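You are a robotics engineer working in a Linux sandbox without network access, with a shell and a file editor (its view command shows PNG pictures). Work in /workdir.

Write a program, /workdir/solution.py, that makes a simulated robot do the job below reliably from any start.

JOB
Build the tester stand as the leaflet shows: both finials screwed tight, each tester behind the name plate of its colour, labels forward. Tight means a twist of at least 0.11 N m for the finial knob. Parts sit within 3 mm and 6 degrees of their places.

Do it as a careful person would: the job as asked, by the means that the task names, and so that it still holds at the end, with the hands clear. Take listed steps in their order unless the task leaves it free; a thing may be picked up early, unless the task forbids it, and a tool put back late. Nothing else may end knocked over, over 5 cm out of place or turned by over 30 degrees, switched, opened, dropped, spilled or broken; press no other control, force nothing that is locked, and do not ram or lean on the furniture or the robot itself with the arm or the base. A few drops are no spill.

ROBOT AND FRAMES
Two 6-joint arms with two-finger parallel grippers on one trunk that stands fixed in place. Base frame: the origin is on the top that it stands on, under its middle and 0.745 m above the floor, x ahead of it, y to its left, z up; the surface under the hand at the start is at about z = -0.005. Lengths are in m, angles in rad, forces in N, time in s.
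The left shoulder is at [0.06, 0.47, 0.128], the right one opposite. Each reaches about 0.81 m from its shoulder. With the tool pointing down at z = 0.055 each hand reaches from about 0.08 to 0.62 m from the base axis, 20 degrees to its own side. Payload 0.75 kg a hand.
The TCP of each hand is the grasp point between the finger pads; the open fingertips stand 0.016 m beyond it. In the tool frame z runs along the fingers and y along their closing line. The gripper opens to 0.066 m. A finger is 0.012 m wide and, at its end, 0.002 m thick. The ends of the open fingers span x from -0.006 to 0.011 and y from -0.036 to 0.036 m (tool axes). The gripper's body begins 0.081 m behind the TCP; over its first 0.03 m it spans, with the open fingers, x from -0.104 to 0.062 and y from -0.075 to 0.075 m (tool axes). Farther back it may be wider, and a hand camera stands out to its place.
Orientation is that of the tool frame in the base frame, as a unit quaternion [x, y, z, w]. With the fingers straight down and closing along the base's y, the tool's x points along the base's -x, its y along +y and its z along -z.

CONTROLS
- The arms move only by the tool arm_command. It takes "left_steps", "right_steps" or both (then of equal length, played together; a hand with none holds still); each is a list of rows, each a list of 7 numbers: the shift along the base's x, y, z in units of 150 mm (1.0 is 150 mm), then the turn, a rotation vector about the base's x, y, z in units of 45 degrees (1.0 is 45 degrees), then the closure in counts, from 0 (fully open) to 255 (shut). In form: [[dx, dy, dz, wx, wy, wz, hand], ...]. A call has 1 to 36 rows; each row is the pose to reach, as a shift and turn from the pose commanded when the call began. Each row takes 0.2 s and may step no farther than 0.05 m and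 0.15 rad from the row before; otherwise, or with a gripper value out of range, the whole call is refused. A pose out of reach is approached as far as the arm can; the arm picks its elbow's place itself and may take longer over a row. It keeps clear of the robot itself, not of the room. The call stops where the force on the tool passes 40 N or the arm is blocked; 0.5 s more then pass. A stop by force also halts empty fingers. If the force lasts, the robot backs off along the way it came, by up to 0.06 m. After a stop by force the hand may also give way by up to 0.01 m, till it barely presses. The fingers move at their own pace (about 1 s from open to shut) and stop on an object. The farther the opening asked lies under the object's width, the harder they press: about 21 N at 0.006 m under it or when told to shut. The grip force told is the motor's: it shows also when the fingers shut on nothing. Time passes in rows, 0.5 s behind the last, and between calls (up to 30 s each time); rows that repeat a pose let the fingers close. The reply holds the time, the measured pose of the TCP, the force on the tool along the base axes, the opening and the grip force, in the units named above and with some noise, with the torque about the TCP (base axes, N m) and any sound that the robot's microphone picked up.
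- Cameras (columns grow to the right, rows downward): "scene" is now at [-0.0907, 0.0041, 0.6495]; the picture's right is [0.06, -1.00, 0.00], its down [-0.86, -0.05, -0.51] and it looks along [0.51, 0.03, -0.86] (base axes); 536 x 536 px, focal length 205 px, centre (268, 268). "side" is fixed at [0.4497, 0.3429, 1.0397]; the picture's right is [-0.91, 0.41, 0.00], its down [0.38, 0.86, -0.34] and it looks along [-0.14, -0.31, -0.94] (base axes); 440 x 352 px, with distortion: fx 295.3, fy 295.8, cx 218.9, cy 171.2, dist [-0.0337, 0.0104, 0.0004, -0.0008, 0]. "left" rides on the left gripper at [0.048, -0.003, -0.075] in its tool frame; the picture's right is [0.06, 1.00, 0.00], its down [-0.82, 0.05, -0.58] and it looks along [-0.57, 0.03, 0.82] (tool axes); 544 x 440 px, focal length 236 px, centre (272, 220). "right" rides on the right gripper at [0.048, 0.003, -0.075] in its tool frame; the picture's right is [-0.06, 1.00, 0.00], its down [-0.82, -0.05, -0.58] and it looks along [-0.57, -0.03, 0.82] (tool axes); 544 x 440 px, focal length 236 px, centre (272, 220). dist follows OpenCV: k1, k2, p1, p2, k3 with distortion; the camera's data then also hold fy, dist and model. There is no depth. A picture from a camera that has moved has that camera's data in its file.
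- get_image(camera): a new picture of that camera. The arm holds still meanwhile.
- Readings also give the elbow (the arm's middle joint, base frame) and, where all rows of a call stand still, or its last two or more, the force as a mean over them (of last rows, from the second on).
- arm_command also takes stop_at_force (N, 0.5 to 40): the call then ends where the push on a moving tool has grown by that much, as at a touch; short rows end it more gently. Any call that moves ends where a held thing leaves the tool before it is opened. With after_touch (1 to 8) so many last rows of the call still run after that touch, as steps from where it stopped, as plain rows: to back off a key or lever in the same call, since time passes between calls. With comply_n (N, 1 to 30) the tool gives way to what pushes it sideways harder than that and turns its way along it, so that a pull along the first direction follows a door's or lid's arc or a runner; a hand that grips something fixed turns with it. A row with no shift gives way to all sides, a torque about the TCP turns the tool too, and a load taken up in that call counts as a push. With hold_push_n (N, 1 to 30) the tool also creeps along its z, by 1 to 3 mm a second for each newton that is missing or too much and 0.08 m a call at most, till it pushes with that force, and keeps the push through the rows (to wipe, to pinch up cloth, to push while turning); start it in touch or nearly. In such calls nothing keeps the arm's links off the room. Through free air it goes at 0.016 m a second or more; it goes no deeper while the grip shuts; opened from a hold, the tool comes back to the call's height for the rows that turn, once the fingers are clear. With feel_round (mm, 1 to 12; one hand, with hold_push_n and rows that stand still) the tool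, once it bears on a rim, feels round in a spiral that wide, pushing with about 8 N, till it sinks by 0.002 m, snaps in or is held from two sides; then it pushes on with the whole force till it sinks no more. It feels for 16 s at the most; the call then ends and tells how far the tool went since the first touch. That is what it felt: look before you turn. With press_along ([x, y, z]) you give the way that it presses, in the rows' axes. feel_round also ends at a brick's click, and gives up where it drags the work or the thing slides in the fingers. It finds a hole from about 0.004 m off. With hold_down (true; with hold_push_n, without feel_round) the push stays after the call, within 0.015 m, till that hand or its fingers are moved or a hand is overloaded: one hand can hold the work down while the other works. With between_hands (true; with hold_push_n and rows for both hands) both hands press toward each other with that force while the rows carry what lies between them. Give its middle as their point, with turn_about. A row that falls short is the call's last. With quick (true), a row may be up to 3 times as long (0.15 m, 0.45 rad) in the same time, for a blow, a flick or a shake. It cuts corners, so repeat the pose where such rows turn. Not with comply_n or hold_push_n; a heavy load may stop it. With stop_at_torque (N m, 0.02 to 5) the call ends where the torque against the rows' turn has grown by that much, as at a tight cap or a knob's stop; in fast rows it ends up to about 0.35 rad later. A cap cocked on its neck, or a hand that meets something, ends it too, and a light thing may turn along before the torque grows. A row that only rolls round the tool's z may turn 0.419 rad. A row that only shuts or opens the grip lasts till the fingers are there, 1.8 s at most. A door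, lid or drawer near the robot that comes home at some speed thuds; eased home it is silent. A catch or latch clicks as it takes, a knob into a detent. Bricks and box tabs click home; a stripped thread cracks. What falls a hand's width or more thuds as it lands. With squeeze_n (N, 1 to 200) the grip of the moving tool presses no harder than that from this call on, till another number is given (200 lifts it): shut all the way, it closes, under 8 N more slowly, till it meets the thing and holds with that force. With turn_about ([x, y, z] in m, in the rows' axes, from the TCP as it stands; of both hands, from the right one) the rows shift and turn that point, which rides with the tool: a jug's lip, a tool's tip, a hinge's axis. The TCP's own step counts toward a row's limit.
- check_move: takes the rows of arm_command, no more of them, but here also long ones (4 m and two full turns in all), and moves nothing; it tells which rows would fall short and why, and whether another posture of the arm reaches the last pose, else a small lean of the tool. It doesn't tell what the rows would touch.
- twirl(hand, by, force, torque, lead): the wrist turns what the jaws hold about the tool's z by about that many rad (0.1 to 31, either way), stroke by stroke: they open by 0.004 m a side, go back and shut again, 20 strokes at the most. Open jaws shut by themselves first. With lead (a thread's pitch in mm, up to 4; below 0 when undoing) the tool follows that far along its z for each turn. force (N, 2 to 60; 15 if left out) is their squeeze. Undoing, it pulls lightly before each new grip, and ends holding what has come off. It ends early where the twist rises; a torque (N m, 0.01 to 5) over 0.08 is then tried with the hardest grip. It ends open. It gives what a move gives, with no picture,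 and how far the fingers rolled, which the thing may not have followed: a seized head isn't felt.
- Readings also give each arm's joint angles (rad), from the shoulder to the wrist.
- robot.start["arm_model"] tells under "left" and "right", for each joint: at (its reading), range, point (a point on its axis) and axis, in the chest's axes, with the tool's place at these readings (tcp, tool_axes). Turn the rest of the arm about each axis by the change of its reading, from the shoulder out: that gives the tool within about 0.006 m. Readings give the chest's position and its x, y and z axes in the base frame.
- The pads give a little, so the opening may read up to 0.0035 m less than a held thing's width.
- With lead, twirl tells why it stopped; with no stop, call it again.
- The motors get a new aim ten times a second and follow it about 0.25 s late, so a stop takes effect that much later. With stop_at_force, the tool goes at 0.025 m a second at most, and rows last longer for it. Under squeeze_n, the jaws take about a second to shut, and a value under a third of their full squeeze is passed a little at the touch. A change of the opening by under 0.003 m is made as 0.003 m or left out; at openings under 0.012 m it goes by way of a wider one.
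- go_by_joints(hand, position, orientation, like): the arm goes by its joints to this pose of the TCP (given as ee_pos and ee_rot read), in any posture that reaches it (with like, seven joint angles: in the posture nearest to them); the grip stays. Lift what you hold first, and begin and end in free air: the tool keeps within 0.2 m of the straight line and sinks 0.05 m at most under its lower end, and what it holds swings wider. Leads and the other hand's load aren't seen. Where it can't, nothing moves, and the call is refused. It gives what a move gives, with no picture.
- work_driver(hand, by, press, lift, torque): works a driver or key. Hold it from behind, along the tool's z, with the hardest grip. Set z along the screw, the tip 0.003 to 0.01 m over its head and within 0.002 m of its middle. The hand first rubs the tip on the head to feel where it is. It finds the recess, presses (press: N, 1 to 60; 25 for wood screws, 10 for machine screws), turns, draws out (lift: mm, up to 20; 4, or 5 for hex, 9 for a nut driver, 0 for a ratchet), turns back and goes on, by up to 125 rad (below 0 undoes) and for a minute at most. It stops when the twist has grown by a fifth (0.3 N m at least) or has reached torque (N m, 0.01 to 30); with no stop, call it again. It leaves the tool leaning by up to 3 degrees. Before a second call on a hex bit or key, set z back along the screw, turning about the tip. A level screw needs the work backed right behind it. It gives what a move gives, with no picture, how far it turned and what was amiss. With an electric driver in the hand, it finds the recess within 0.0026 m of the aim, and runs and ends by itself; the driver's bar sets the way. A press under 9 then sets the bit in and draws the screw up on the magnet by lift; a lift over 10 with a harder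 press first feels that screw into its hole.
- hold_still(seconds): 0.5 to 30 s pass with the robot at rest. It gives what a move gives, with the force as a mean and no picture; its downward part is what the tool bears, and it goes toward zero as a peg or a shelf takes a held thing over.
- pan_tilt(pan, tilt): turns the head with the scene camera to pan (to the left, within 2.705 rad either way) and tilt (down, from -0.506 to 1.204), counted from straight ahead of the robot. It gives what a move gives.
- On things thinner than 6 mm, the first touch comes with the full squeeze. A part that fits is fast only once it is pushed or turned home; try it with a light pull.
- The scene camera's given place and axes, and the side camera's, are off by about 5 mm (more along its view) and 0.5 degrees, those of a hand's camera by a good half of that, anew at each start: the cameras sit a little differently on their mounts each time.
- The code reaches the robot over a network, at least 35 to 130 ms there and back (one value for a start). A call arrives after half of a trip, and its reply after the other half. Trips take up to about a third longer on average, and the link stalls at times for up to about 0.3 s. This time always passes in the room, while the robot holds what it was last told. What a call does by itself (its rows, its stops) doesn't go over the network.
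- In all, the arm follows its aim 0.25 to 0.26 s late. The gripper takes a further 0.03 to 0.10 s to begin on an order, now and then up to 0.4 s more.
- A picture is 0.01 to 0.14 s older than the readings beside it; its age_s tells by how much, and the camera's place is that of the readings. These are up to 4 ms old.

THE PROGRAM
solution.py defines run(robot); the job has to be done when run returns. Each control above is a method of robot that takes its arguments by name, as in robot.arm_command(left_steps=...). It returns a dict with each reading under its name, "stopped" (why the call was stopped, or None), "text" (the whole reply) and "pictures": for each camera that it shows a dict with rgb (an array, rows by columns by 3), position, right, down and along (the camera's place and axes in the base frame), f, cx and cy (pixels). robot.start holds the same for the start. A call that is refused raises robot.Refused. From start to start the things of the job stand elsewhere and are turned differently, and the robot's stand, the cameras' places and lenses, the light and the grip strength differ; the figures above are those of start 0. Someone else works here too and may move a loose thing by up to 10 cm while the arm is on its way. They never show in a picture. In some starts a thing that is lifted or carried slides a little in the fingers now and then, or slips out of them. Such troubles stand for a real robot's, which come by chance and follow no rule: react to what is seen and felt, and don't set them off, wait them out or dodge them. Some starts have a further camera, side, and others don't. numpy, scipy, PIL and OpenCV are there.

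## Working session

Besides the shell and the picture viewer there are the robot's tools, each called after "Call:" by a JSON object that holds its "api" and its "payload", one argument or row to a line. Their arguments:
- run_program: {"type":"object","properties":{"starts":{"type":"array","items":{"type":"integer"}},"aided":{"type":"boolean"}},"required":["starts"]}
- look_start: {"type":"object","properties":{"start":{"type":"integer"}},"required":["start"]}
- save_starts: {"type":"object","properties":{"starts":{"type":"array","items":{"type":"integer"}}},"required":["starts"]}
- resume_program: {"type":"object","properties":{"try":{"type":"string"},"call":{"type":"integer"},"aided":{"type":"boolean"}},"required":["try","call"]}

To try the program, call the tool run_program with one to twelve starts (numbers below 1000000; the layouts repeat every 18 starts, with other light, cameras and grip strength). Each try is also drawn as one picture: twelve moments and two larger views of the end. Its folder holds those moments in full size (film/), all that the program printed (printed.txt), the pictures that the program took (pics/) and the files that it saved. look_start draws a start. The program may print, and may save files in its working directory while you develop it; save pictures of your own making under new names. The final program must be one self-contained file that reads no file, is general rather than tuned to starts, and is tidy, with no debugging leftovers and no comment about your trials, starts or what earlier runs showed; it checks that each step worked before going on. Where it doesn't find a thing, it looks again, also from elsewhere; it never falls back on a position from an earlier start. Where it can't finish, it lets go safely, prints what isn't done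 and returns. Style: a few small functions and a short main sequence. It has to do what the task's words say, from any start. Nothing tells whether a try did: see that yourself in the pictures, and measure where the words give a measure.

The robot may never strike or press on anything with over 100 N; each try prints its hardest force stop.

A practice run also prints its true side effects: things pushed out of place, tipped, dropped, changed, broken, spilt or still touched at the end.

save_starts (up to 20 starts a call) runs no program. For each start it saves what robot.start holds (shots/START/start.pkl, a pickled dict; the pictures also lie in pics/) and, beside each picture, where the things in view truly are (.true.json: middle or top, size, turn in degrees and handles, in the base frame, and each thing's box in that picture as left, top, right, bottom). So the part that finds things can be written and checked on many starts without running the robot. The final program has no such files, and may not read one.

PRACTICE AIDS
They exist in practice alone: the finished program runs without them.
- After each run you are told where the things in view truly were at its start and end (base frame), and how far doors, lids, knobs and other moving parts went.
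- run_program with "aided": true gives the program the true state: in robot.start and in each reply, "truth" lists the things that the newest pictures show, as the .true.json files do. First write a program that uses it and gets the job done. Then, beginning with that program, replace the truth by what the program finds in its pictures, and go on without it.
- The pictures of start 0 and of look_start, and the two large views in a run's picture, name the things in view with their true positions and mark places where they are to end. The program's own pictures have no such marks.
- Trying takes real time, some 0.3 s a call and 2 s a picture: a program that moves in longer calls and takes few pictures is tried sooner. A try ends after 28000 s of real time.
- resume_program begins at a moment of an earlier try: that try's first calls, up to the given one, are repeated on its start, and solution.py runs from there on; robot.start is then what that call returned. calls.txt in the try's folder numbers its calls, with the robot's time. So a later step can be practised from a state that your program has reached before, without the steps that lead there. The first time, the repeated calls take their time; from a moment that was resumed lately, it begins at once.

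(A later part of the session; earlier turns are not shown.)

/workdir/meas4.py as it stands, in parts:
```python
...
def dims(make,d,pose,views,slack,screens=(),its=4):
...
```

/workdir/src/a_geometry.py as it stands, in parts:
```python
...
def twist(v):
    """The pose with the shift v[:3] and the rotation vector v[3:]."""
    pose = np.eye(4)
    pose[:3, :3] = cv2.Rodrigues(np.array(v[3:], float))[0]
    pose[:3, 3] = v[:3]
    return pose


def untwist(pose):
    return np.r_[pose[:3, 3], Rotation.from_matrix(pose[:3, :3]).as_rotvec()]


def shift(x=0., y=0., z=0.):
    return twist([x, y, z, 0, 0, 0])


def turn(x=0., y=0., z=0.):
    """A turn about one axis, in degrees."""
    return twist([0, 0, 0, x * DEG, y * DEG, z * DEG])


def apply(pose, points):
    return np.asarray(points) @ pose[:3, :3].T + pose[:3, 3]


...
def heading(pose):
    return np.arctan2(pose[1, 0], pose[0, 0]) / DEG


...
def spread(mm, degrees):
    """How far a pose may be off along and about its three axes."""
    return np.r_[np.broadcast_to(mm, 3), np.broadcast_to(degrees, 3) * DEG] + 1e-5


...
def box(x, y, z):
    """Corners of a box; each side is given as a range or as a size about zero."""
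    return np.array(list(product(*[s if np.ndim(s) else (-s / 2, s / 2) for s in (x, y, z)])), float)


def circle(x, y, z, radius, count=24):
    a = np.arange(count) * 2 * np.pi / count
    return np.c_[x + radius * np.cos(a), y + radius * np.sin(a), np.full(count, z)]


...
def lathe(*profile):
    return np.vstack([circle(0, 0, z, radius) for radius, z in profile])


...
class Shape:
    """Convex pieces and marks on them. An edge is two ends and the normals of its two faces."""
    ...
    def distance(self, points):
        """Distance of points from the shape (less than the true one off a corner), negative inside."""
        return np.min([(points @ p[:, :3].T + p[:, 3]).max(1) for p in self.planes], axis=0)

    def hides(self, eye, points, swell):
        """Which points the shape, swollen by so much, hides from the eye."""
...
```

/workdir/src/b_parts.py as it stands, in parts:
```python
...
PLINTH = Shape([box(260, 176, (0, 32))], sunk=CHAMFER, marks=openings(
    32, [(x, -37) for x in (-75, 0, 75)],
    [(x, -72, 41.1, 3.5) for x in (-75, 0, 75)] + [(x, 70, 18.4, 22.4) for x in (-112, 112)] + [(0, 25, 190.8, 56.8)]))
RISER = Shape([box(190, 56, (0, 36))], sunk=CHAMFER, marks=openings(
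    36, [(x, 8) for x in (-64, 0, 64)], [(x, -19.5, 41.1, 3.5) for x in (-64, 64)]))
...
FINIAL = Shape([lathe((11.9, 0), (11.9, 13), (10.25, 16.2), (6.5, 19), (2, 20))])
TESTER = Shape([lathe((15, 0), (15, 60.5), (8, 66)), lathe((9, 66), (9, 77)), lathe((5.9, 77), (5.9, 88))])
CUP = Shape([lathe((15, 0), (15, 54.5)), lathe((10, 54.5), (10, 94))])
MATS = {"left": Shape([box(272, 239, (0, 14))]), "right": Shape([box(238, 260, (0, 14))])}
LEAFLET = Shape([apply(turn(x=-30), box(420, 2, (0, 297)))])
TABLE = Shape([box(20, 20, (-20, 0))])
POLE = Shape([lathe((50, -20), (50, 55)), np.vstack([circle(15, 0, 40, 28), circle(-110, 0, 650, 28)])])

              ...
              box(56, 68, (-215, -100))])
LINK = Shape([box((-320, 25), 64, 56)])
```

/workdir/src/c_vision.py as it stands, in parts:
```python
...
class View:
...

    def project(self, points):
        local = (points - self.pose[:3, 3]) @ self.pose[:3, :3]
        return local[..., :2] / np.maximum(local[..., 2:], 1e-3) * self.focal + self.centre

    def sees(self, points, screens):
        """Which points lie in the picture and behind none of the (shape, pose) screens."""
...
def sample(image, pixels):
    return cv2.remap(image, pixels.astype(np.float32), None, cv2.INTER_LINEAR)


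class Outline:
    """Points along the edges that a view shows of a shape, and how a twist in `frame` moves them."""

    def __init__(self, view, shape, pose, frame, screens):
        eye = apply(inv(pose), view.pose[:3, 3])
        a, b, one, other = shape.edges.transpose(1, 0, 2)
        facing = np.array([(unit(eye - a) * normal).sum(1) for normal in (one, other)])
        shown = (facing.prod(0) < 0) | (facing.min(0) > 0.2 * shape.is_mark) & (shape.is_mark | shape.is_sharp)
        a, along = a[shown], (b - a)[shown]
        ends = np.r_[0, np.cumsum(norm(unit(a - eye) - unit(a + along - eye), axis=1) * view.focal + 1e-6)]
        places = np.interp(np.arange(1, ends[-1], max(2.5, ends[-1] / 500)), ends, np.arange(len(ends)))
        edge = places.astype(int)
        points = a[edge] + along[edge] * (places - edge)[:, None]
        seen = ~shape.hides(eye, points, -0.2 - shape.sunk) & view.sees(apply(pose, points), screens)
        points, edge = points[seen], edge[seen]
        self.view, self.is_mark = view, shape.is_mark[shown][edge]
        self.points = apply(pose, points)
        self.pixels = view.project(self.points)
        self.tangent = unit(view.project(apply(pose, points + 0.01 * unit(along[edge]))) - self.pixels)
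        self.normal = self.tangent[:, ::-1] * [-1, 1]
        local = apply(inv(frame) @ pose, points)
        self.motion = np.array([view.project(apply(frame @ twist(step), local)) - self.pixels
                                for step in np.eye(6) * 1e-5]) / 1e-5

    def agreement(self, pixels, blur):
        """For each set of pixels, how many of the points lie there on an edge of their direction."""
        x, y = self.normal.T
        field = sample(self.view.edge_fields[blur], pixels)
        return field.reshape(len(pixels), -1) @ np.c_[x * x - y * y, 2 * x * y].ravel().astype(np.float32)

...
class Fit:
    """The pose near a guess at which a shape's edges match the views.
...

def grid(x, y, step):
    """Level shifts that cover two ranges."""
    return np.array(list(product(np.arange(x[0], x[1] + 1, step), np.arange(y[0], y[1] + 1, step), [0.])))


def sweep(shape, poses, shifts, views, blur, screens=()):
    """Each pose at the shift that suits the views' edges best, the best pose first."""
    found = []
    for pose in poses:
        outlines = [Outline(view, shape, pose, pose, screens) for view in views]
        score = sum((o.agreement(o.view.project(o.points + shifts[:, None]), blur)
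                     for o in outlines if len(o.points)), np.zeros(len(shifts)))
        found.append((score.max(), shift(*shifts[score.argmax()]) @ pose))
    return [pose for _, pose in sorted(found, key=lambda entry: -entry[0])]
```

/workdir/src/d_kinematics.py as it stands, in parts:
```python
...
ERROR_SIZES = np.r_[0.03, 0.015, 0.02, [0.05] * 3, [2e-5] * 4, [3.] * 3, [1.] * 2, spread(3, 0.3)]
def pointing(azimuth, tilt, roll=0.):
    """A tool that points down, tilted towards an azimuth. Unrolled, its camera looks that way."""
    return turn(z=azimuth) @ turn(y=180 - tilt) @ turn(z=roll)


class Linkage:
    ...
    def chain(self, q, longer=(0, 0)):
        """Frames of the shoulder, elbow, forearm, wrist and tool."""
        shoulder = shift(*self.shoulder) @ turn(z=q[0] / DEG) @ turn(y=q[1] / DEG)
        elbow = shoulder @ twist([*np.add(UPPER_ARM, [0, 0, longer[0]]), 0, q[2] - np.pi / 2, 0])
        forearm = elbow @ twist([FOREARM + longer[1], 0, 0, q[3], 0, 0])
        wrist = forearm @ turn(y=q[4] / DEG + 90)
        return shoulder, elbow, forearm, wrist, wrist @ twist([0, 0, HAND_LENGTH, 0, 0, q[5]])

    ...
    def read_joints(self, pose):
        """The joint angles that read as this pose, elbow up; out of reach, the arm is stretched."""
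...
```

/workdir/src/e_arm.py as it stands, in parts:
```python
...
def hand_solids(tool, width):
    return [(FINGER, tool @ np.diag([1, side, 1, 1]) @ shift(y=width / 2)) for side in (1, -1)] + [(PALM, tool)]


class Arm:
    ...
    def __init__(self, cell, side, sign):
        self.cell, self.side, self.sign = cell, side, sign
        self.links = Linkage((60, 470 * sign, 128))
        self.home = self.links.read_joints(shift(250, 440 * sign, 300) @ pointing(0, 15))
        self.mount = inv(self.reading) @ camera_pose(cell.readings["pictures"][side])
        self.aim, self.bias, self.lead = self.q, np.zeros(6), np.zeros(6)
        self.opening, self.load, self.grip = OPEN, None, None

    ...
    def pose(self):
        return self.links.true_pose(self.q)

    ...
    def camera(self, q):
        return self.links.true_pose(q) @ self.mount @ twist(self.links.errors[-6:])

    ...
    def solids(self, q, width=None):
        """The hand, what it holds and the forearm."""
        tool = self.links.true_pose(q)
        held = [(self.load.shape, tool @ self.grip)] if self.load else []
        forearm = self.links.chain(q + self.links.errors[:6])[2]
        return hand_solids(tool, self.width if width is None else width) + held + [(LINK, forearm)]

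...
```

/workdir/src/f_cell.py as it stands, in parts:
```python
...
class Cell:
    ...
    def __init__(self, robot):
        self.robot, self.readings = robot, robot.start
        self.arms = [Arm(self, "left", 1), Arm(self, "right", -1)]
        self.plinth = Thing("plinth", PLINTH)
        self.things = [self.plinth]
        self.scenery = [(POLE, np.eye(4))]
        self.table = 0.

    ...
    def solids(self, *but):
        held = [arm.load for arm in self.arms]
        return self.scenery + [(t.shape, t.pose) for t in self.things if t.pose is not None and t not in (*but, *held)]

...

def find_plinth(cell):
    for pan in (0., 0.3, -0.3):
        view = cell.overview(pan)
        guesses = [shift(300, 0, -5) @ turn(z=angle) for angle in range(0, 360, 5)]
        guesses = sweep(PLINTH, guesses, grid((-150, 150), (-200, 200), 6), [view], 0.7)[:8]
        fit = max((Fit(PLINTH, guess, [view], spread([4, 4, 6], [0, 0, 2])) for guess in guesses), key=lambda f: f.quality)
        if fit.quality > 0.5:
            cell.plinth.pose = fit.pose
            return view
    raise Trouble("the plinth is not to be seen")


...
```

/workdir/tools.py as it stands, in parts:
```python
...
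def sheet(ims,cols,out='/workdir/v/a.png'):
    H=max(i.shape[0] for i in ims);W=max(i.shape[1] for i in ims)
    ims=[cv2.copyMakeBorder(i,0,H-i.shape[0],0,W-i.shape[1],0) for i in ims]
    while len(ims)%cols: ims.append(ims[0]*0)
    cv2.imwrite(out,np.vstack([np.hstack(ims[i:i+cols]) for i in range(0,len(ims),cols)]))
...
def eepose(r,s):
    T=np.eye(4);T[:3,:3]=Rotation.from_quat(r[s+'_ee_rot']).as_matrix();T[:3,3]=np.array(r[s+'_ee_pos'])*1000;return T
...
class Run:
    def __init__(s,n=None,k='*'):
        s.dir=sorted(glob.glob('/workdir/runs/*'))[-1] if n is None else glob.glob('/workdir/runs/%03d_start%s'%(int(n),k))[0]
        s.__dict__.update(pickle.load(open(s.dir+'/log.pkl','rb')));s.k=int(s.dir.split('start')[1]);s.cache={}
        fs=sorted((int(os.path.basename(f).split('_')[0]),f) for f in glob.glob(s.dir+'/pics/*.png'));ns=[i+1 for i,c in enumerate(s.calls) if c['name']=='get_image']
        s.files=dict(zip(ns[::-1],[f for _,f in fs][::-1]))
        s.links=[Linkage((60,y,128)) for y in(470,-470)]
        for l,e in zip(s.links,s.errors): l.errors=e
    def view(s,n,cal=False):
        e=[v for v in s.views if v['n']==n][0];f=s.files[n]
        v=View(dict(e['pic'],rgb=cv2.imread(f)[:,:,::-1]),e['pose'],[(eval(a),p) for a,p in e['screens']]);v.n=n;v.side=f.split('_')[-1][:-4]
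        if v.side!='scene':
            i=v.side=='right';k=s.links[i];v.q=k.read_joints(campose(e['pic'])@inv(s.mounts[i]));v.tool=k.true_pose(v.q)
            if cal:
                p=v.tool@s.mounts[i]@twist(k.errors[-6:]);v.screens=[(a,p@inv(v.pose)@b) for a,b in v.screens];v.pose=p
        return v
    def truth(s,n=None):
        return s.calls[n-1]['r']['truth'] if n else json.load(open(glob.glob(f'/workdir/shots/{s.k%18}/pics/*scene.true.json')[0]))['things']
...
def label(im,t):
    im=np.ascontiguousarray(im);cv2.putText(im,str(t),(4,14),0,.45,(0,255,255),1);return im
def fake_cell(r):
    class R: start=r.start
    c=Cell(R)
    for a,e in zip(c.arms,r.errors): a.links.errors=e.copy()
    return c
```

View /workdir/v/a.png

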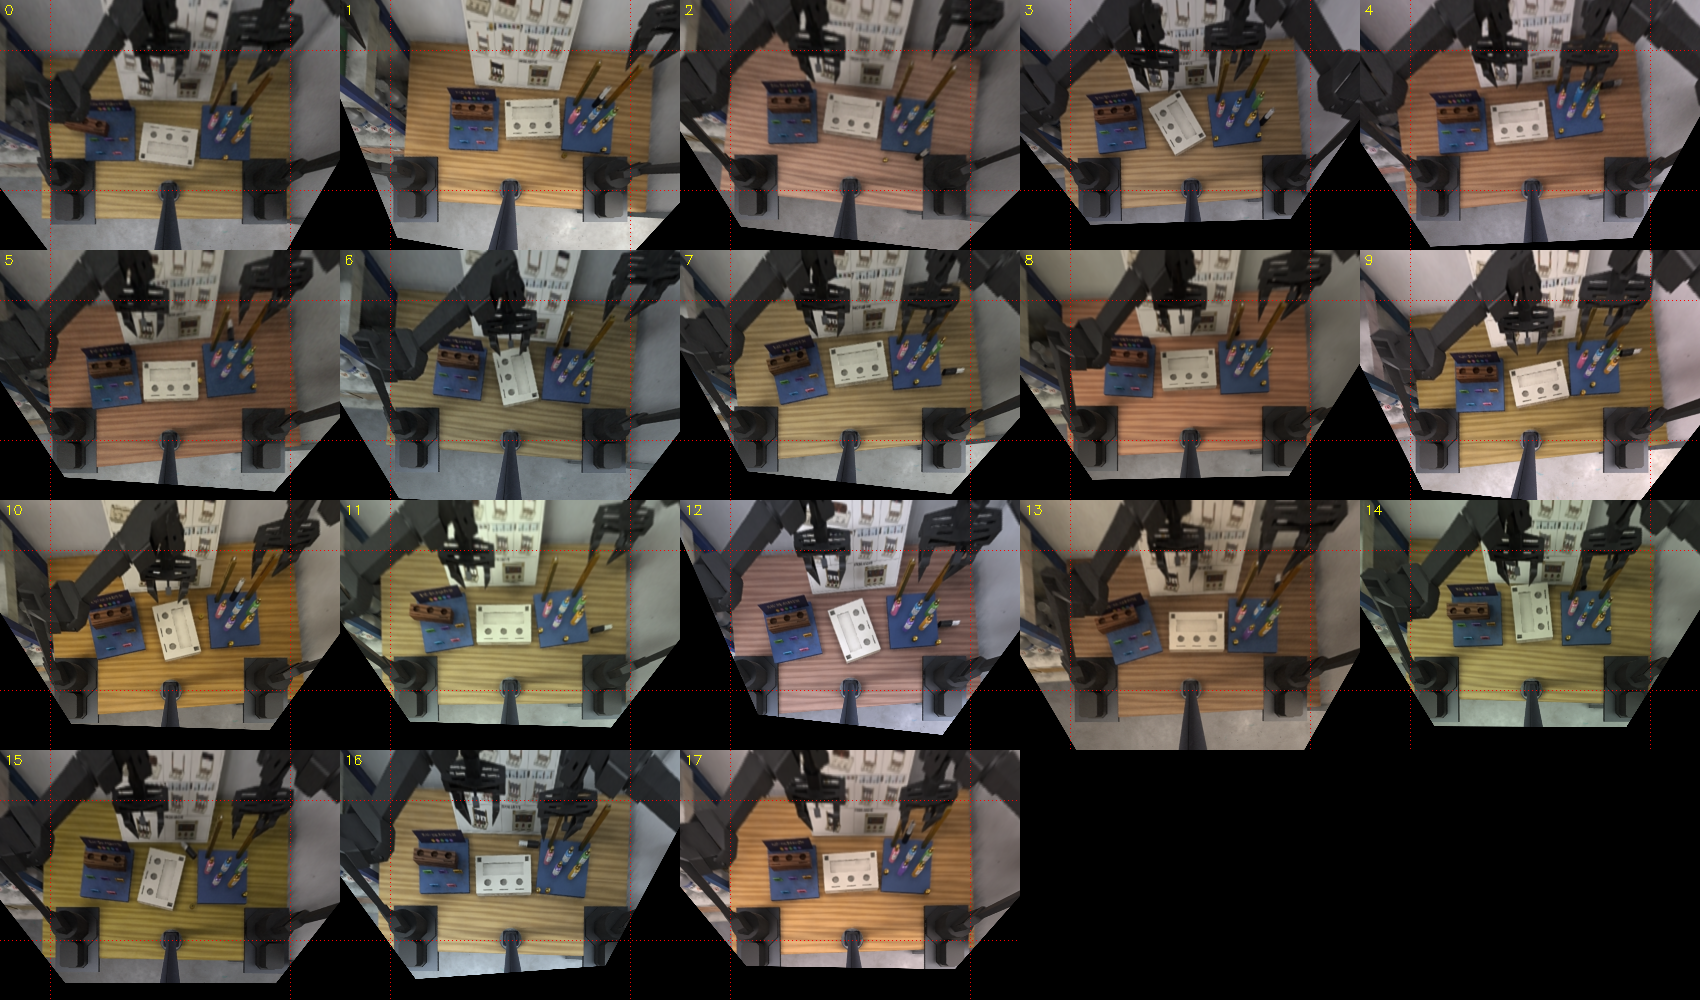

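```bash
cd /workdir && cat > t3.py <<'E'
from tools import *
exec(open('meas4.py').read().split('def dims')[1].split('if __name__')[0].join(['def dims','']))
for n,k in[(7,1)]+[(8,k) for k in(0,2,3,8,14,15,7,10,13)]:
    r=Run(n,k);v=r.view(r.views[0]['n']);z=max(r.fits[:8],key=lambda f:f['quality'])['pose'][2,3]
    mk=lambda a,b:Shape([box(a,b,(-2,0))])
    T=mk(1220,790)
    g=sweep(T,[shift(310,0,z)@turn(z=a) for a in range(-105,-74)],grid((-120,120),(-160,160),5),[v],1.5)[0]
    f=Fit(T,g,[v],spread([6,6,3],[.3,.3,1]));print(k,round(float(f.quality),2),f.pose[:3,3],end=' ')
    sh,po=dims(mk,[1220,790],f.pose,[v],spread([6,6,1],[.3,.3,1]))
    c=[c for c in r.calls if c['name']=='arm_command'][-1];L=r.links[1];q=L.read_joints(eepose(c['r'],'right'))
    print('    crank',apply(inv(f.pose)@L.chain(q+L.errors[:6])[0],[0,0,300]))
E
python3 t3.py
```

```text
1 0.44 [316.18 -89.13  -4.65] [1216.  794.] [317.98 -88.78  -2.94] -93.0 0.58
    crank [ 421.46 -256.89  431.84]
0 0.5 [254.35  21.49   4.05] [1216.  792.] [255.31  21.44   5.66] -90.1 0.62
    crank [ 597.72 -306.    381.56]
2 0.45 [332.73   0.29  -1.73] [1219.5  789. ] [332.12  -0.77  -1.5 ] -96.1 0.52
    crank [ 599.42 -295.41  405.39]
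3 0.43 [326.36  58.92 -19.45] [1216.  791.] [326.59  59.47 -17.58] -85.6 0.52
    crank [ 596.75 -406.28  413.77]
8 0.42 [338.53  19.44  -8.49] [1219.5  792. ] [339.34  19.74  -8.26] -87.4 0.49
    crank [ 606.12 -399.79  387.96]
14 0.44 [340.54   3.59  -2.66] [1216.  794.] [342.27   3.43  -0.82] -91.6 0.57
    crank [ 617.62 -286.06  399.17]
15 0.48 [301.63  29.93  -3.34] [1216.  791.] [302.01  29.93  -1.56] -90.9 0.6
    crank [ 591.82 -329.01  398.25]
7 0.45 [344.78 -31.47  -8.04] [1216.  793.] [345.62 -30.38  -6.15] -84.2 0.51
    crank [ 303.86 -259.55  410.53]
10 0.5 [307.52 -25.29   1.45] [1216.  791.] [307.81 -24.81   3.32] -85.4 0.6
    crank [ 332.76 -223.91  405.81]
13 0.48 [282.14 -18.19   1.49] [1216.5  792.5] [283.31 -16.61   2.84] -86.9 0.61
    crank [ 341.04 -184.44  405.95]
```

```bash
cd /workdir && python3 - <<'E'
s=open('src/b_parts.py').read()
s=s.replace("TABLE = Shape([box(20, 20, (-20, 0))])\n","""TABLE = Shape([box(1216, 792, (-2, 0))])
WALLS = Shape([box((615, 700), 900, (0, 900)), box((-700, -630), 900, (0, 900)), box(1400, (400, 500), (0, 900))])
""")
s=s.replace("LINK = Shape([box((-320, 25), 64, 56)])\n","""LOWER_LINK = Shape([box((-320, 25), 64, 56)])
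UPPER_LINK = Shape([np.vstack([lathe((28, 100), (28, 320)), box((40, 85), 90, (275, 325))])])
ARM_BASE = Shape([box((-200, 104), 208, (-20, 20)), lathe((95, 20), (85, 80), (50, 160))])
""")
open('src/b_parts.py','w').write(s)
s=open('src/e_arm.py').read()
s=s.replace('''"""The hand, what it holds and the forearm."""''','''"""The hand, what it holds and the links."""''')
s=s.replace('''        forearm = self.links.chain(q + self.links.errors[:6])[2]
        return hand_solids(tool, self.width if width is None else width) + held + [(LINK, forearm)]''','''        upper, _, lower, *_ = self.links.chain(q + self.links.errors[:6])
        return hand_solids(tool, width or self.width) + held + [(LOWER_LINK, lower), (UPPER_LINK, upper)]''')
s=s.replace("shift(250, 440 * sign, 300) @ pointing(0, 15)","shift(290, 420 * sign, 300) @ pointing(0, 5)")
open('src/e_arm.py','w').write(s)
s=open('src/c_vision.py').read()
s=s.replace('''    def project(self, points):
        local''','''    def correct(self, pose):
        self.screens = [(shape, pose @ inv(self.pose) @ at) for shape, at in self.screens]
        self.pose = pose

    def project(self, points):
        local''')
open('src/c_vision.py','w').write(s)
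s=open('src/f_cell.py').read()
s=s[:s.index('def find_plinth')]
s=s.replace("self.scenery = [(POLE, np.eye(4))]","self.scenery = [(POLE, shift())] + [(ARM_BASE, shift(*arm.links.shoulder[:2])) for arm in self.arms]")
open('src/f_cell.py','w').write(s.rstrip()+'\n')
E
cat > src/g_finding.py <<'E'


# ---------------------------------------------------------------- finding things

def best_fit(shape, guesses, views, slack, screens=()):
    return max((Fit(shape, guess, views, slack, screens) for guess in guesses), key=lambda fit: fit.quality)


def find_large(shape, view, around, reach, angles, height_slack=0.):
    """The best fit of an upright shape within reach of a point."""
    guesses = sweep(shape, [shift(*around) @ turn(z=angle) for angle in angles], grid(reach, 6), [view], 0.7)
    return best_fit(shape, guesses[:6], [view], spread([4, 4, height_slack], [0, 0, 2]))


def surface_height(cell, points, *but):
    """Height of the table, mat, plinth or riser under each point."""
    height = np.full(len(points), cell.table)
    for shape, pose in cell.solids(*but):
        if shape in (PLINTH, RISER, *MATS.values()):
            over = shape.distance(apply(inv(pose), points) * [1, 1, 0] + shape.middle) < 0
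            height[over] = np.maximum(height[over], pose[2, 3] + 2 * shape.middle[2])
    return height


def odd_spots(cell, views):
    """Places where all views show something other than the bare surface, the plainest first."""
    points = grid((300, 600), 3) + [360, 0, 0]
    points[:, 2] = surface_height(cell, points) + 3
    total, count = np.zeros((2, 201, 401), np.float32)
    for view in views:
        seen = view.sees(points, cell.solids()).reshape(total.shape)
        plan = np.uint8(125 * (sample(view.tone, view.project(points).reshape(*total.shape, 2)).clip(3.7) - 3.7))
        total += seen * np.tanh(norm(plan.astype(np.float32) - cv2.medianBlur(plan, 41), axis=2) / 50) ** 2
        count += seen
    oddness = cv2.GaussianBlur(total / (count + 1), (0, 0), 2).ravel()
    peaks = np.flatnonzero((oddness == cv2.dilate(oddness.reshape(total.shape), np.ones((11, 11))).ravel()) & (oddness > 0.2))
    cell.oddness = oddness.reshape(total.shape)  # LOG
    return points[peaks[np.argsort(-oddness[peaks])]]
E
python3 - <<'E'
s=open('src/c_vision.py').read()
s=s.replace('''def grid(x, y, step):
    """Level shifts that cover two ranges."""
    return np.array(list(product(np.arange(x[0], x[1] + 1, step), np.arange(y[0], y[1] + 1, step), [0.])))''','''def grid(reach, step):
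    """Level shifts out to a reach along x and y."""
    return np.array(list(product(*[np.arange(-far, far + 1, step) for far in np.broadcast_to(reach, 2)], [0.])))''')
open('src/c_vision.py','w').write(s)
E
cat >> tools.py <<'E'
def surveyed(n,k):
    r=Run(n,k);c=fake_cell(r);S=[];V=[]
    for f in r.fits:
        if f['who']=='sight_plinth':
            m,p=f['views'][0];v=r.view(m);v.arm=c.arms[v.side=='right'];V.append(v)
            if f['count']>120 and f['quality']>.45:
                g=Fit(PLINTH,f['pose'],[v],spread(8,3.5),frame=v.pose);c.plinth.pose=shift(*g.pose[:3,3])@turn(z=heading(g.pose))
                S.append((v,inv(g.pose)@v.pose,np.linalg.cholesky(inv(9*inv(g.information)+np.diag(spread(.3,.06)**2))).T))
    calibrate(c,S)
    for v in V: v.correct(v.arm.camera(v.q))
    o=r.view(r.views[0]['n']);f=Fit(PLINTH,c.plinth.pose,[o],spread(8,.7),frame=o.pose);o.correct(c.plinth.pose@inv(f.pose)@o.pose)
    c.table=c.plinth.pose[2,3]
    return r,c,o,V
E
cat > src/h_survey.py <<'E'


def calibrate(cell, sightings):
    """Solves for the arms' errors and the plinth's pose from (view, camera on plinth, weights)."""
    start = cell.plinth.pose

    def misfit(unknown):
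        for arm, share in zip(cell.arms, unknown[4:].reshape(2, -1)):
            arm.links.errors = share * ERROR_SIZES
        cell.plinth.pose = start @ shift(*unknown[:3] * 30) @ turn(z=unknown[3] * 3)
        return np.concatenate([unknown] + [weights @ untwist(inv(view.arm.camera(view.q)) @ cell.plinth.pose @ seen)
                                           for view, seen, weights in sightings])

    known = np.concatenate([np.zeros(4)] + [arm.links.errors / ERROR_SIZES for arm in cell.arms])
    return misfit(least_squares(misfit, known, method="lm", max_nfev=200).x)[len(known):].reshape(-1, 6)
E
cat > t4.py <<'E'
from tools import *
import time
ims=[]
for n,k in[(7,1)]+[(8,k) for k in(7,10,13,14,15,2,8)]:
    r,c,o,V=surveyed(n,k);t0=time.time();out=[]
    for sh,ar,re in((LEAFLET,(530,0),(120,150)),(MATS['left'],(330,270),(130,130)),(MATS['right'],(330,-290),(130,130))):
        f=find_large(sh,o,(*ar,c.table),re,range(-116,-63,2));g=Fit(sh,f.pose,V,spread([4,4,0],[0,0,1]),c.solids());c.scenery.append((sh,g.pose))
        out+=[round(float(f.quality),2),round(float(g.quality),2),g.pose[:2,3].round(),round(heading(g.pose),1)]
    s=odd_spots(c,V);print(k,*out,len(s),round(time.time()-t0))
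    im=cv2.applyColorMap(np.uint8(c.oddness[::-1,::-1]*255),cv2.COLORMAP_JET)
    for p in s: cv2.circle(im,(int((600-p[1])/3),int((660-p[0])/3)),1,(255,255,255),-1)
    ims.append(label(im,k))
sheet(ims,4)
E
python3 t4.py
```

```text
Traceback (most recent call last):
  File "/workdir/t4.py", line 5, in <module>
    r,c,o,V=surveyed(n,k);t0=time.time();out=[]
            ~~~~~~~~^^^^^
  File "/workdir/tools.py", line 70, in surveyed
    m,p=f['views'][0];v=r.view(m);v.arm=c.arms[v.side=='right'];V.append(v)
                        ~~~~~~^^^
  File "/workdir/tools.py", line 41, in view
    v=View(dict(e['pic'],rgb=cv2.imread(f)[:,:,::-1]),e['pose'],[(eval(a),p) for a,p in e['screens']]);v.n=n;v.side=f.split('_')[-1][:-4]
                                                                  ~~~~^^^
  File "<string>", line 1, in <module>
NameError: name 'LINK' is not defined
```

View /workdir/v/a.png

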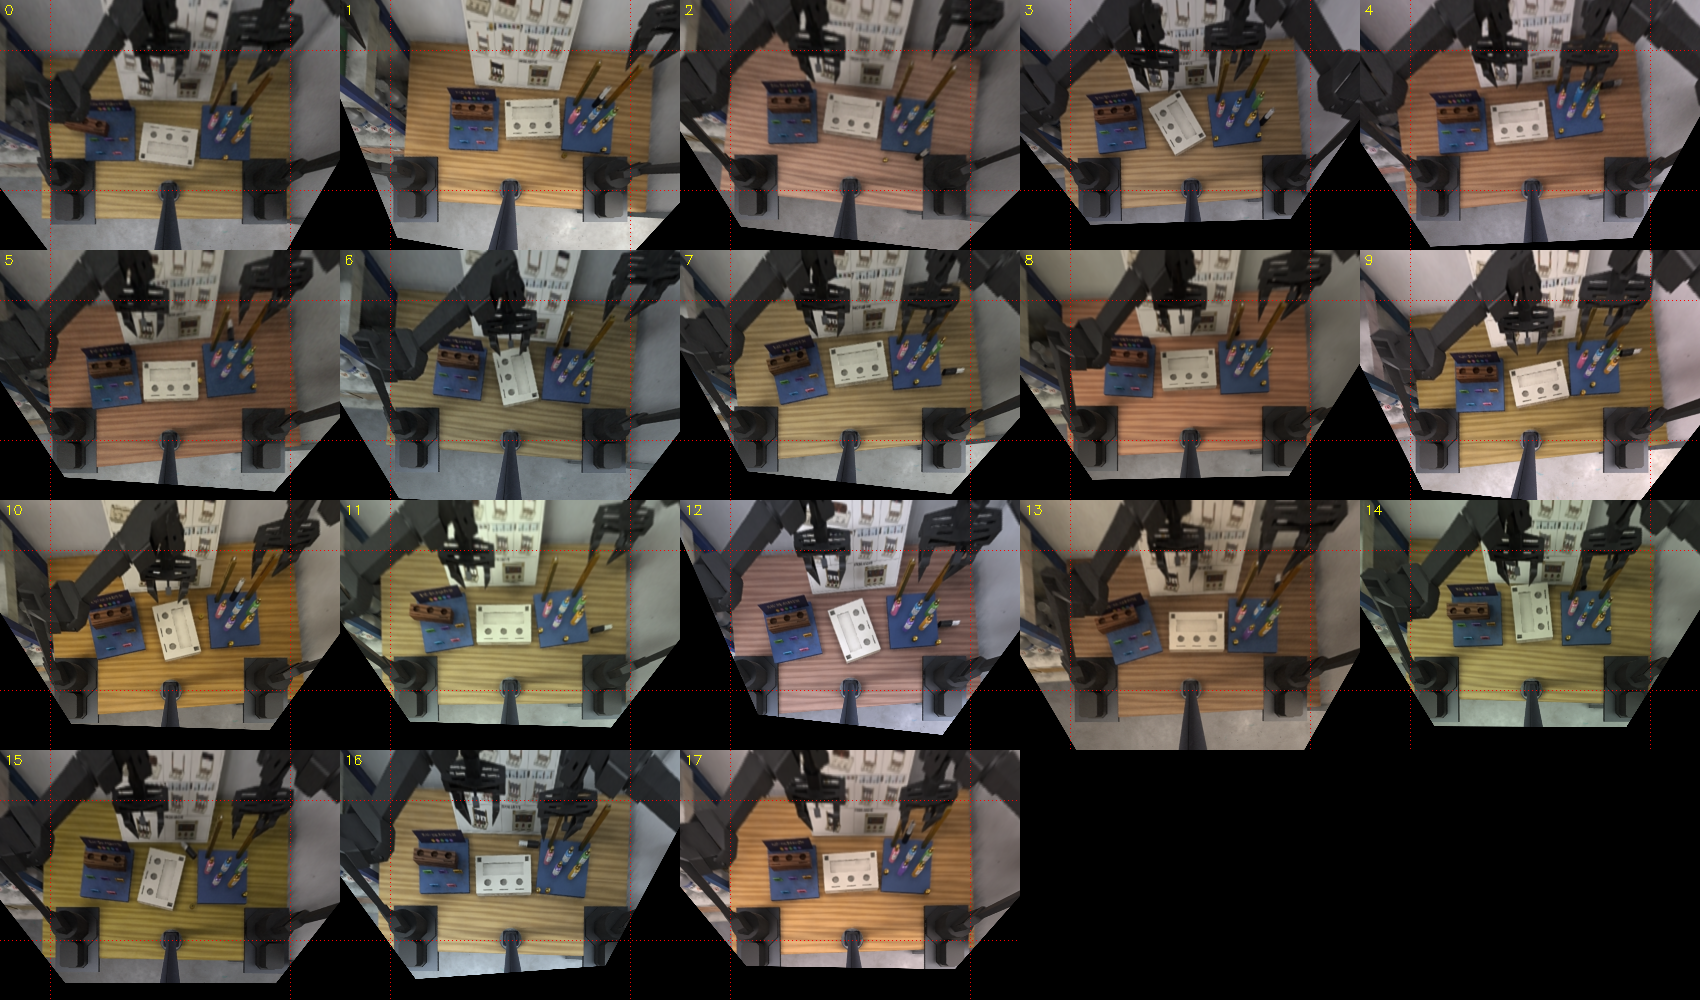

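```bash
cd /workdir && cat >> tools.py <<'E'
LINK=LOWER_LINK
for _f in('a','b'):
    if os.path.exists(f'/workdir/v/{_f}.png'): os.remove(f'/workdir/v/{_f}.png')
E
export OMP_NUM_THREADS=1; python3 t4.py
```

```text
1 0.67 0.7 [520. -30.] -93.4 0.61 0.56 [322. 165.] -91.4 0.68 0.67 [ 327. -382.] -94.7 115 4
7 0.65 0.66 [536.  -5.] -83.4 0.54 0.65 [313. 275.] -76.5 0.71 0.68 [ 400. -316.] -83.7 101 4
10 0.65 0.64 [507.  10.] -87.1 0.56 0.69 [298. 281.] -78.0 0.7 0.68 [ 347. -309.] -86.0 129 4
13 0.68 0.67 [472. -14.] -88.3 0.56 0.73 [267. 301.] -73.6 0.68 0.67 [ 310. -306.] -91.2 105 6
14 0.63 0.62 [539.   1.] -92.3 0.61 0.69 [347. 282.] -88.3 0.73 0.66 [ 362. -269.] -88.4 117 4
15 0.64 0.61 [499.  33.] -90.9 0.57 0.74 [330. 336.] -96.2 0.69 0.71 [ 320. -250.] -90.5 115 4
2 0.71 0.68 [516.   6.] -96.1 0.53 0.71 [344. 302.] -88.9 0.57 0.71 [ 308. -281.] -96.0 123 3
8 0.69 0.69 [526.  24.] -87.7 0.58 0.73 [339. 315.] -93.5 0.72 0.72 [ 362. -267.] -87.4 101 4
```

View /workdir/v/a.png

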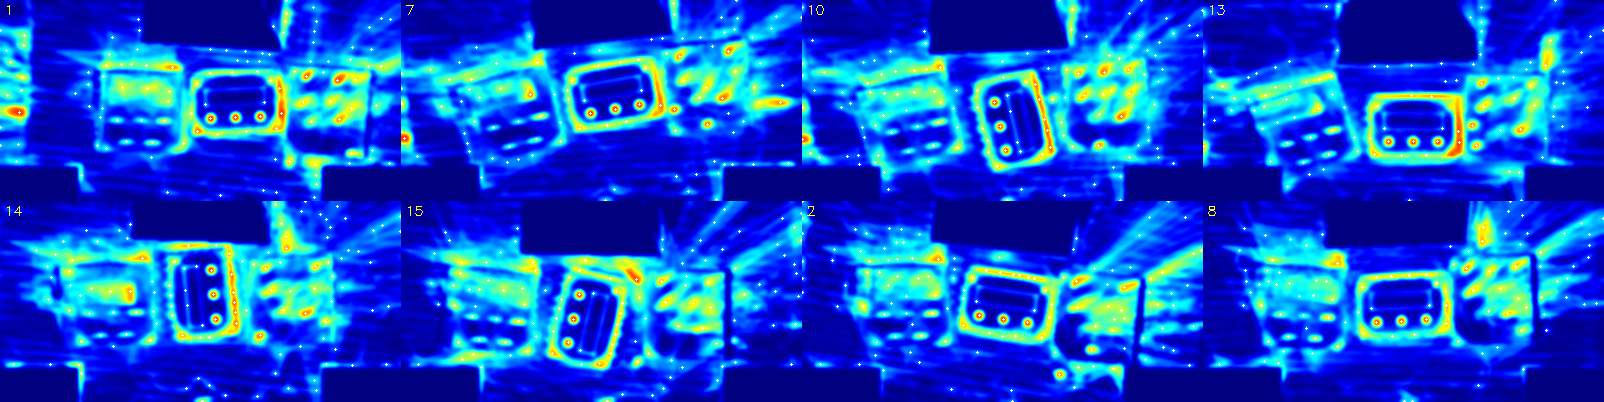

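```bash
cd /workdir && python3 - <<'E'
s=open('src/c_vision.py').read()
s=s.replace('''    def __init__(self, view, shape, pose, frame, screens):
        eye''','''    def __init__(self, view, shape, pose, frame=None, screens=None, most=500):
        eye''')
s=s.replace("max(2.5, ends[-1] / 500)","max(2.5, ends[-1] / most)")
s=s.replace('''        seen = ~shape.hides(eye, points, -0.2 - shape.sunk) & view.sees(apply(pose, points), screens)
''','''        seen = ~shape.hides(eye, points, -0.2 - shape.sunk)
        if screens is not None:
            seen &= view.sees(apply(pose, points), screens)
''')
s=s.replace('''        local = apply(inv(frame) @ pose, points)
        self.motion = np.array([view.project(apply(frame @ twist(step), local)) - self.pixels
                                for step in np.eye(6) * 1e-5]) / 1e-5
''','''        if frame is not None:
            local = apply(inv(frame), self.points)
            self.motion = np.array([view.project(apply(frame @ twist(step), local)) - self.pixels
                                    for step in np.eye(6) * 1e-5]) / 1e-5
''')
s=s[:s.index('def sweep')]+'''def sweep(shape, poses, shifts, views, blur, screens=(), most=40):
    """How well the views' edges bear out each pose (rows) after each shift (columns)."""
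    middles = np.mean([apply(pose, shape.middle) for pose in poses], axis=0) + shifts
    shown = [(view, view.sees(middles, screens)) for view in views]
    shown = sorted(shown, key=lambda entry: -entry[1].mean() / norm(entry[0].pose[:3, 3] - middles.mean(0)))[:6]
    scores = np.zeros((len(poses), len(shifts)))
    for (view, seen), (score, pose) in product(shown, zip(scores, poses)):
        if seen.any():
            outline = Outline(view, shape, shift(*shifts[seen].mean(0)) @ pose, most=most)
            pixels = view.project(outline.points + (shifts[seen] - shifts[seen].mean(0))[:, None])
            score[seen] += outline.agreement(pixels, blur) / len(outline.points)
    return scores / (1 + sum(seen for _, seen in shown))
'''
open('src/c_vision.py','w').write(s)
s=open('src/g_finding.py').read()
s=s[:s.index('def odd_spots')]
s=s.replace('''    guesses = sweep(shape, [shift(*around) @ turn(z=angle) for angle in angles], grid(reach, 6), [view], 0.7)
    return best_fit(shape, guesses[:6], [view],''','''    poses, shifts = [shift(*around) @ turn(z=angle) for angle in angles], grid(reach, 6)
    scores = sweep(shape, poses, shifts, [view], 0.7, most=200)
    guesses = [shift(*shifts[scores[i].argmax()]) @ poses[i] for i in np.argsort(-scores.max(1))[:6]]
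    return best_fit(shape, guesses, [view],''')
s+='''def resting(shape, attitude):
    """The pose in which a shape rests on the origin in this attitude."""
    x, y, _ = apply(attitude, shape.middle)
    return shift(-x, -y, -apply(attitude, shape.points)[:, 2].min()) @ attitude


def likely_poses(cell, shape, attitudes, views, around, reach):
    """Resting poses within reach of a point, the best borne out first."""
    poses, found = [resting(shape, attitude) for attitude in attitudes], []
    step, blur = (3, 0.7) if shape.radius < 30 else (4, 1.5)
    for tile in grid(reach, 96) + around:
        shifts = tile + grid(48, step)
        shifts[:, 2] = surface_height(cell, shifts)
        scores = sweep(shape, poses, shifts, views, blur, cell.solids())
        found.append(np.c_[scores.max(0), scores.argmax(0), shifts])
    found = np.vstack(found)
    while len(found):
        best = found[found[:, 0].argmax()]
        cell.score = best[0]  # LOG
        yield shift(*best[2:]) @ poses[int(best[1])]
        found = found[norm(found[:, 2:4] - best[2:4], axis=1) > 20]
'''
open('src/g_finding.py','w').write(s)
s=open('tools.py').read()
s+='''
def furnished(n,k):
    r,c,o,V=surveyed(n,k)
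    for sh,ar,re in((LEAFLET,(530,0),(120,150)),(MATS['left'],(330,270),(130,130)),(MATS['right'],(330,-290),(130,130))):
        f=find_large(sh,o,(*ar,c.table),re,range(-116,-63,2));g=Fit(sh,f.pose,V,spread([4,4,0],[0,0,1]),c.solids());c.scenery.append((sh,g.pose))
    return r,c,o,V
def tpose(t): return shift(*np.r_[t['centre'][:2],t['foot_top_z'][0]]*1000)@turn(z=t['yaw'])
'''
open('tools.py','w').write(s)
E
cat > t4.py <<'E'
from tools import *
import time,itertools
for n,k in[(7,1)]+[(8,k) for k in(7,10,13,14,15)]:
    r,c,o,V=furnished(n,k);T=r.truth();G=c.plinth.pose@inv(tpose(T[0]));print('START',k)
    print([(t['name'][-4:],*(inv(c.scenery[-1 if 'post' in t['name'] else -2][1])@G@tpose(t))[:2,3].round().astype(int).tolist()) for t in T if t['name'] in('display post','header card','name plate')])
    for nm,sh,at,m in(('tester',TESTER,[turn()],8),('finial',FINIAL,[turn(),turn(x=180)],5),('cup',CUP,[turn()]+[turn(z=a)@turn(x=90) for a in range(0,360,15)],7),('riser',RISER,[turn(z=a) for a in range(0,360,10)],2)):
        t0=time.time();out=[]
        for g in itertools.islice(likely_poses(c,sh,at,V,*(([350,-150,0],(240,384)) if sh is not RISER else([350,290,0],96))),m):
            f=Fit(sh,g,[v for v in V if v.sees(apply(g,[sh.middle]),c.solids())[0]][-8:],spread(2,[2,2,2] if sh in(RISER,CUP) else 0),c.solids())
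            out.append('%d,%d%s %.2f/%.2f'%(*apply(f.pose,sh.middle)[:2],'v-^'[round(f.pose[2,2])+1],c.score,f.quality))
        print('  ',nm,round(time.time()-t0),' | '.join(out))
E
export OMP_NUM_THREADS=1; python3 t4.py
```

```text
START 1
[('post', -74, 99), ('post', 76, 99), ('card', -15, 124), ('late', 56, -23), ('late', 23, -88), ('late', -88, -22), ('late', -57, -87), ('late', -16, -23)]
   tester 2 288,-321^ 0.39/0.62 | 345,-295^ 0.37/0.60 | 351,-385^ 0.35/0.60 | 300,-413^ 0.34/0.55 | 345,-460^ 0.24/0.52 | 421,-412^ 0.22/0.32 | 424,-472^ 0.17/0.20 | 451,-524^ 0.13/0.18
   finial 3 174,-264v 0.56/0.65 | 200,-452^ 0.52/0.49 | 303,-34^ 0.50/0.47 | 306,-107^ 0.48/0.51 | 418,-412^ 0.38/0.19
   cup 10 421,-412^ 0.38/0.56 | 345,-295^ 0.28/0.41 | 352,131- 0.28/0.26 | 354,230- 0.28/0.26 | 351,-385^ 0.27/0.42 | 300,-412^ 0.26/0.40 | 287,-322^ 0.26/0.38
   riser 3 373,179^ 0.44/0.71 | 372,156^ 0.28/0.28
START 7
[('post', -75, 102), ('post', 76, 102), ('card', 16, 121), ('late', 89, -25), ('late', 57, -91), ('late', -56, -26), ('late', -23, -92), ('late', 16, -26)]
   tester 2 365,-360^ 0.44/0.60 | 417,-239^ 0.36/0.60 | 413,-319^ 0.34/0.53 | 434,-401^ 0.33/0.50 | 356,-281^ 0.32/0.57 | 493,-234^ 0.16/0.11 | 512,-384^ 0.14/0.15 | 347,-480^ 0.13/0.15
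   finial 3 288,-317^ 0.67/0.69 | 331,-218^ 0.63/0.67 | 320,27^ 0.42/0.43 | 345,-116^ 0.41/0.54 | 332,-44^ 0.41/0.50
   cup 11 364,-361^ 0.33/0.37 | 416,-239^ 0.27/0.40 | 435,-400^ 0.25/0.35 | 355,-280^ 0.25/0.34 | 565,265- 0.24/0.28 | 354,-187- 0.23/0.30 | 412,-319^ 0.23/0.33
   riser 3 365,299^ 0.45/0.68 | 371,277^ 0.27/0.28
START 10
[('post', -74, 99), ('post', 77, 98), ('card', 18, 124), ('late', 88, -23), ('late', 56, -89), ('late', -55, -23), ('late', -24, -88), ('late', 16, -23)]
   tester 2 310,-352^ 0.40/0.58 | 377,-382^ 0.37/0.55 | 367,-232^ 0.35/0.55 | 372,-307^ 0.31/0.59 | 304,-272^ 0.30/0.57 | 447,-302^ 0.19/0.25 | 442,-230^ 0.15/0.12 | 307,-325^ 0.11/0.10
   finial 3 224,-289^ 0.61/0.67 | 362,-150v 0.53/0.56 | 212,-11^ 0.38/0.44 | 353,25^ 0.37/0.15 | 282,2^ 0.35/0.55
   cup 9 310,-353^ 0.31/0.42 | 447,-302^ 0.29/0.47 | 377,-382^ 0.27/0.35 | 366,-233^ 0.27/0.37 | 372,-307^ 0.26/0.38 | 304,-272^ 0.24/0.35 | 344,220- 0.23/0.20
   riser 3 350,275^ 0.48/0.70 | 365,278^ 0.31/0.45
START 13
[('post', -74, 101), ('post', 76, 100), ('card', 16, 122), ('late', 88, -25), ('late', 57, -89), ('late', -56, -25), ('late', -24, -89), ('late', 16, -25)]
   tester 2 268,-345^ 0.42/0.57 | 353,-314^ 0.39/0.55 | 252,-265^ 0.37/0.56 | 333,-381^ 0.32/0.58 | 336,-231^ 0.31/0.57 | 539,-524^ 0.16/0.07 | 411,-229^ 0.15/0.14 | 408,-386^ 0.15/0.16
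   finial 3 223,-216^ 0.67/0.70 | 284,-205^ 0.64/0.70 | 237,40^ 0.42/0.45 | 235,-106^ 0.38/0.51 | 235,-34^ 0.38/0.46
   cup 9 268,-346^ 0.32/0.42 | 336,-232^ 0.29/0.39 | 627,254- 0.27/0.36 | 500,-426- 0.25/0.48 | 353,-313^ 0.24/0.35 | 253,-265^ 0.23/0.36 | 583,250- 0.22/0.36
   riser 3 324,344^ 0.41/0.72 | 339,348^ 0.32/0.47
START 14
[('post', -74, 99), ('post', 76, 98), ('card', 16, 123), ('late', 88, -24), ('late', 56, -89), ('late', -56, -24), ('late', -24, -89), ('late', 16, -24)]
   tester 2 388,-345^ 0.38/0.52 | 384,-194^ 0.38/0.61 | 322,-312^ 0.35/0.55 | 320,-231^ 0.31/0.56 | 375,-262^ 0.30/0.53 | 460,-195^ 0.18/0.15 | 463,-340^ 0.14/0.15 | 521,-258^ 0.13/0.18
   finial 3 256,-177^ 0.69/0.72 | 300,-375^ 0.54/0.55 | 453,-34^ 0.38/0.50 | 458,-192^ 0.37/0.16 | 305,-50^ 0.33/0.55
   cup 10 322,-311^ 0.30/0.35 | 388,-345^ 0.28/0.33 | 384,-194^ 0.26/0.35 | 564,259- 0.25/0.34 | 384,256- 0.25/0.20 | 378,240- 0.25/0.22 | 320,-231^ 0.24/0.35
   riser 3 380,297^ 0.49/0.71 | 379,292^ 0.32/0.59
START 15
[('post', -75, 101), ('post', 75, 103), ('card', 15, 120), ('late', 88, -27), ('late', 56, -92), ('late', -56, -28), ('late', -23, -93), ('late', 16, -27)]
   tester 2 345,-176^ 0.30/0.54 | 279,-210^ 0.25/0.53 | 344,-251^ 0.18/0.39 | 421,-174^ 0.17/0.18 | 279,-292^ 0.16/0.30 | 422,-333^ 0.16/0.24 | 497,-455^ 0.16/0.18 | 343,-324^ 0.16/0.32
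   finial 2 173,-103v 0.46/0.63 | 419,-324^ 0.38/0.25 | 308,81^ 0.36/0.62 | 235,102^ 0.36/0.40 | 420,-177^ 0.35/0.20
   cup 8 449,-84- 0.36/0.54 | 345,-176^ 0.27/0.40 | 393,263- 0.25/0.28 | 358,267- 0.24/0.26 | 280,-210^ 0.22/0.35 | 455,247- 0.22/0.15 | 420,-111- 0.21/0.37
   riser 3 379,314^ 0.41/0.74 | 376,288^ 0.30/0.30
```

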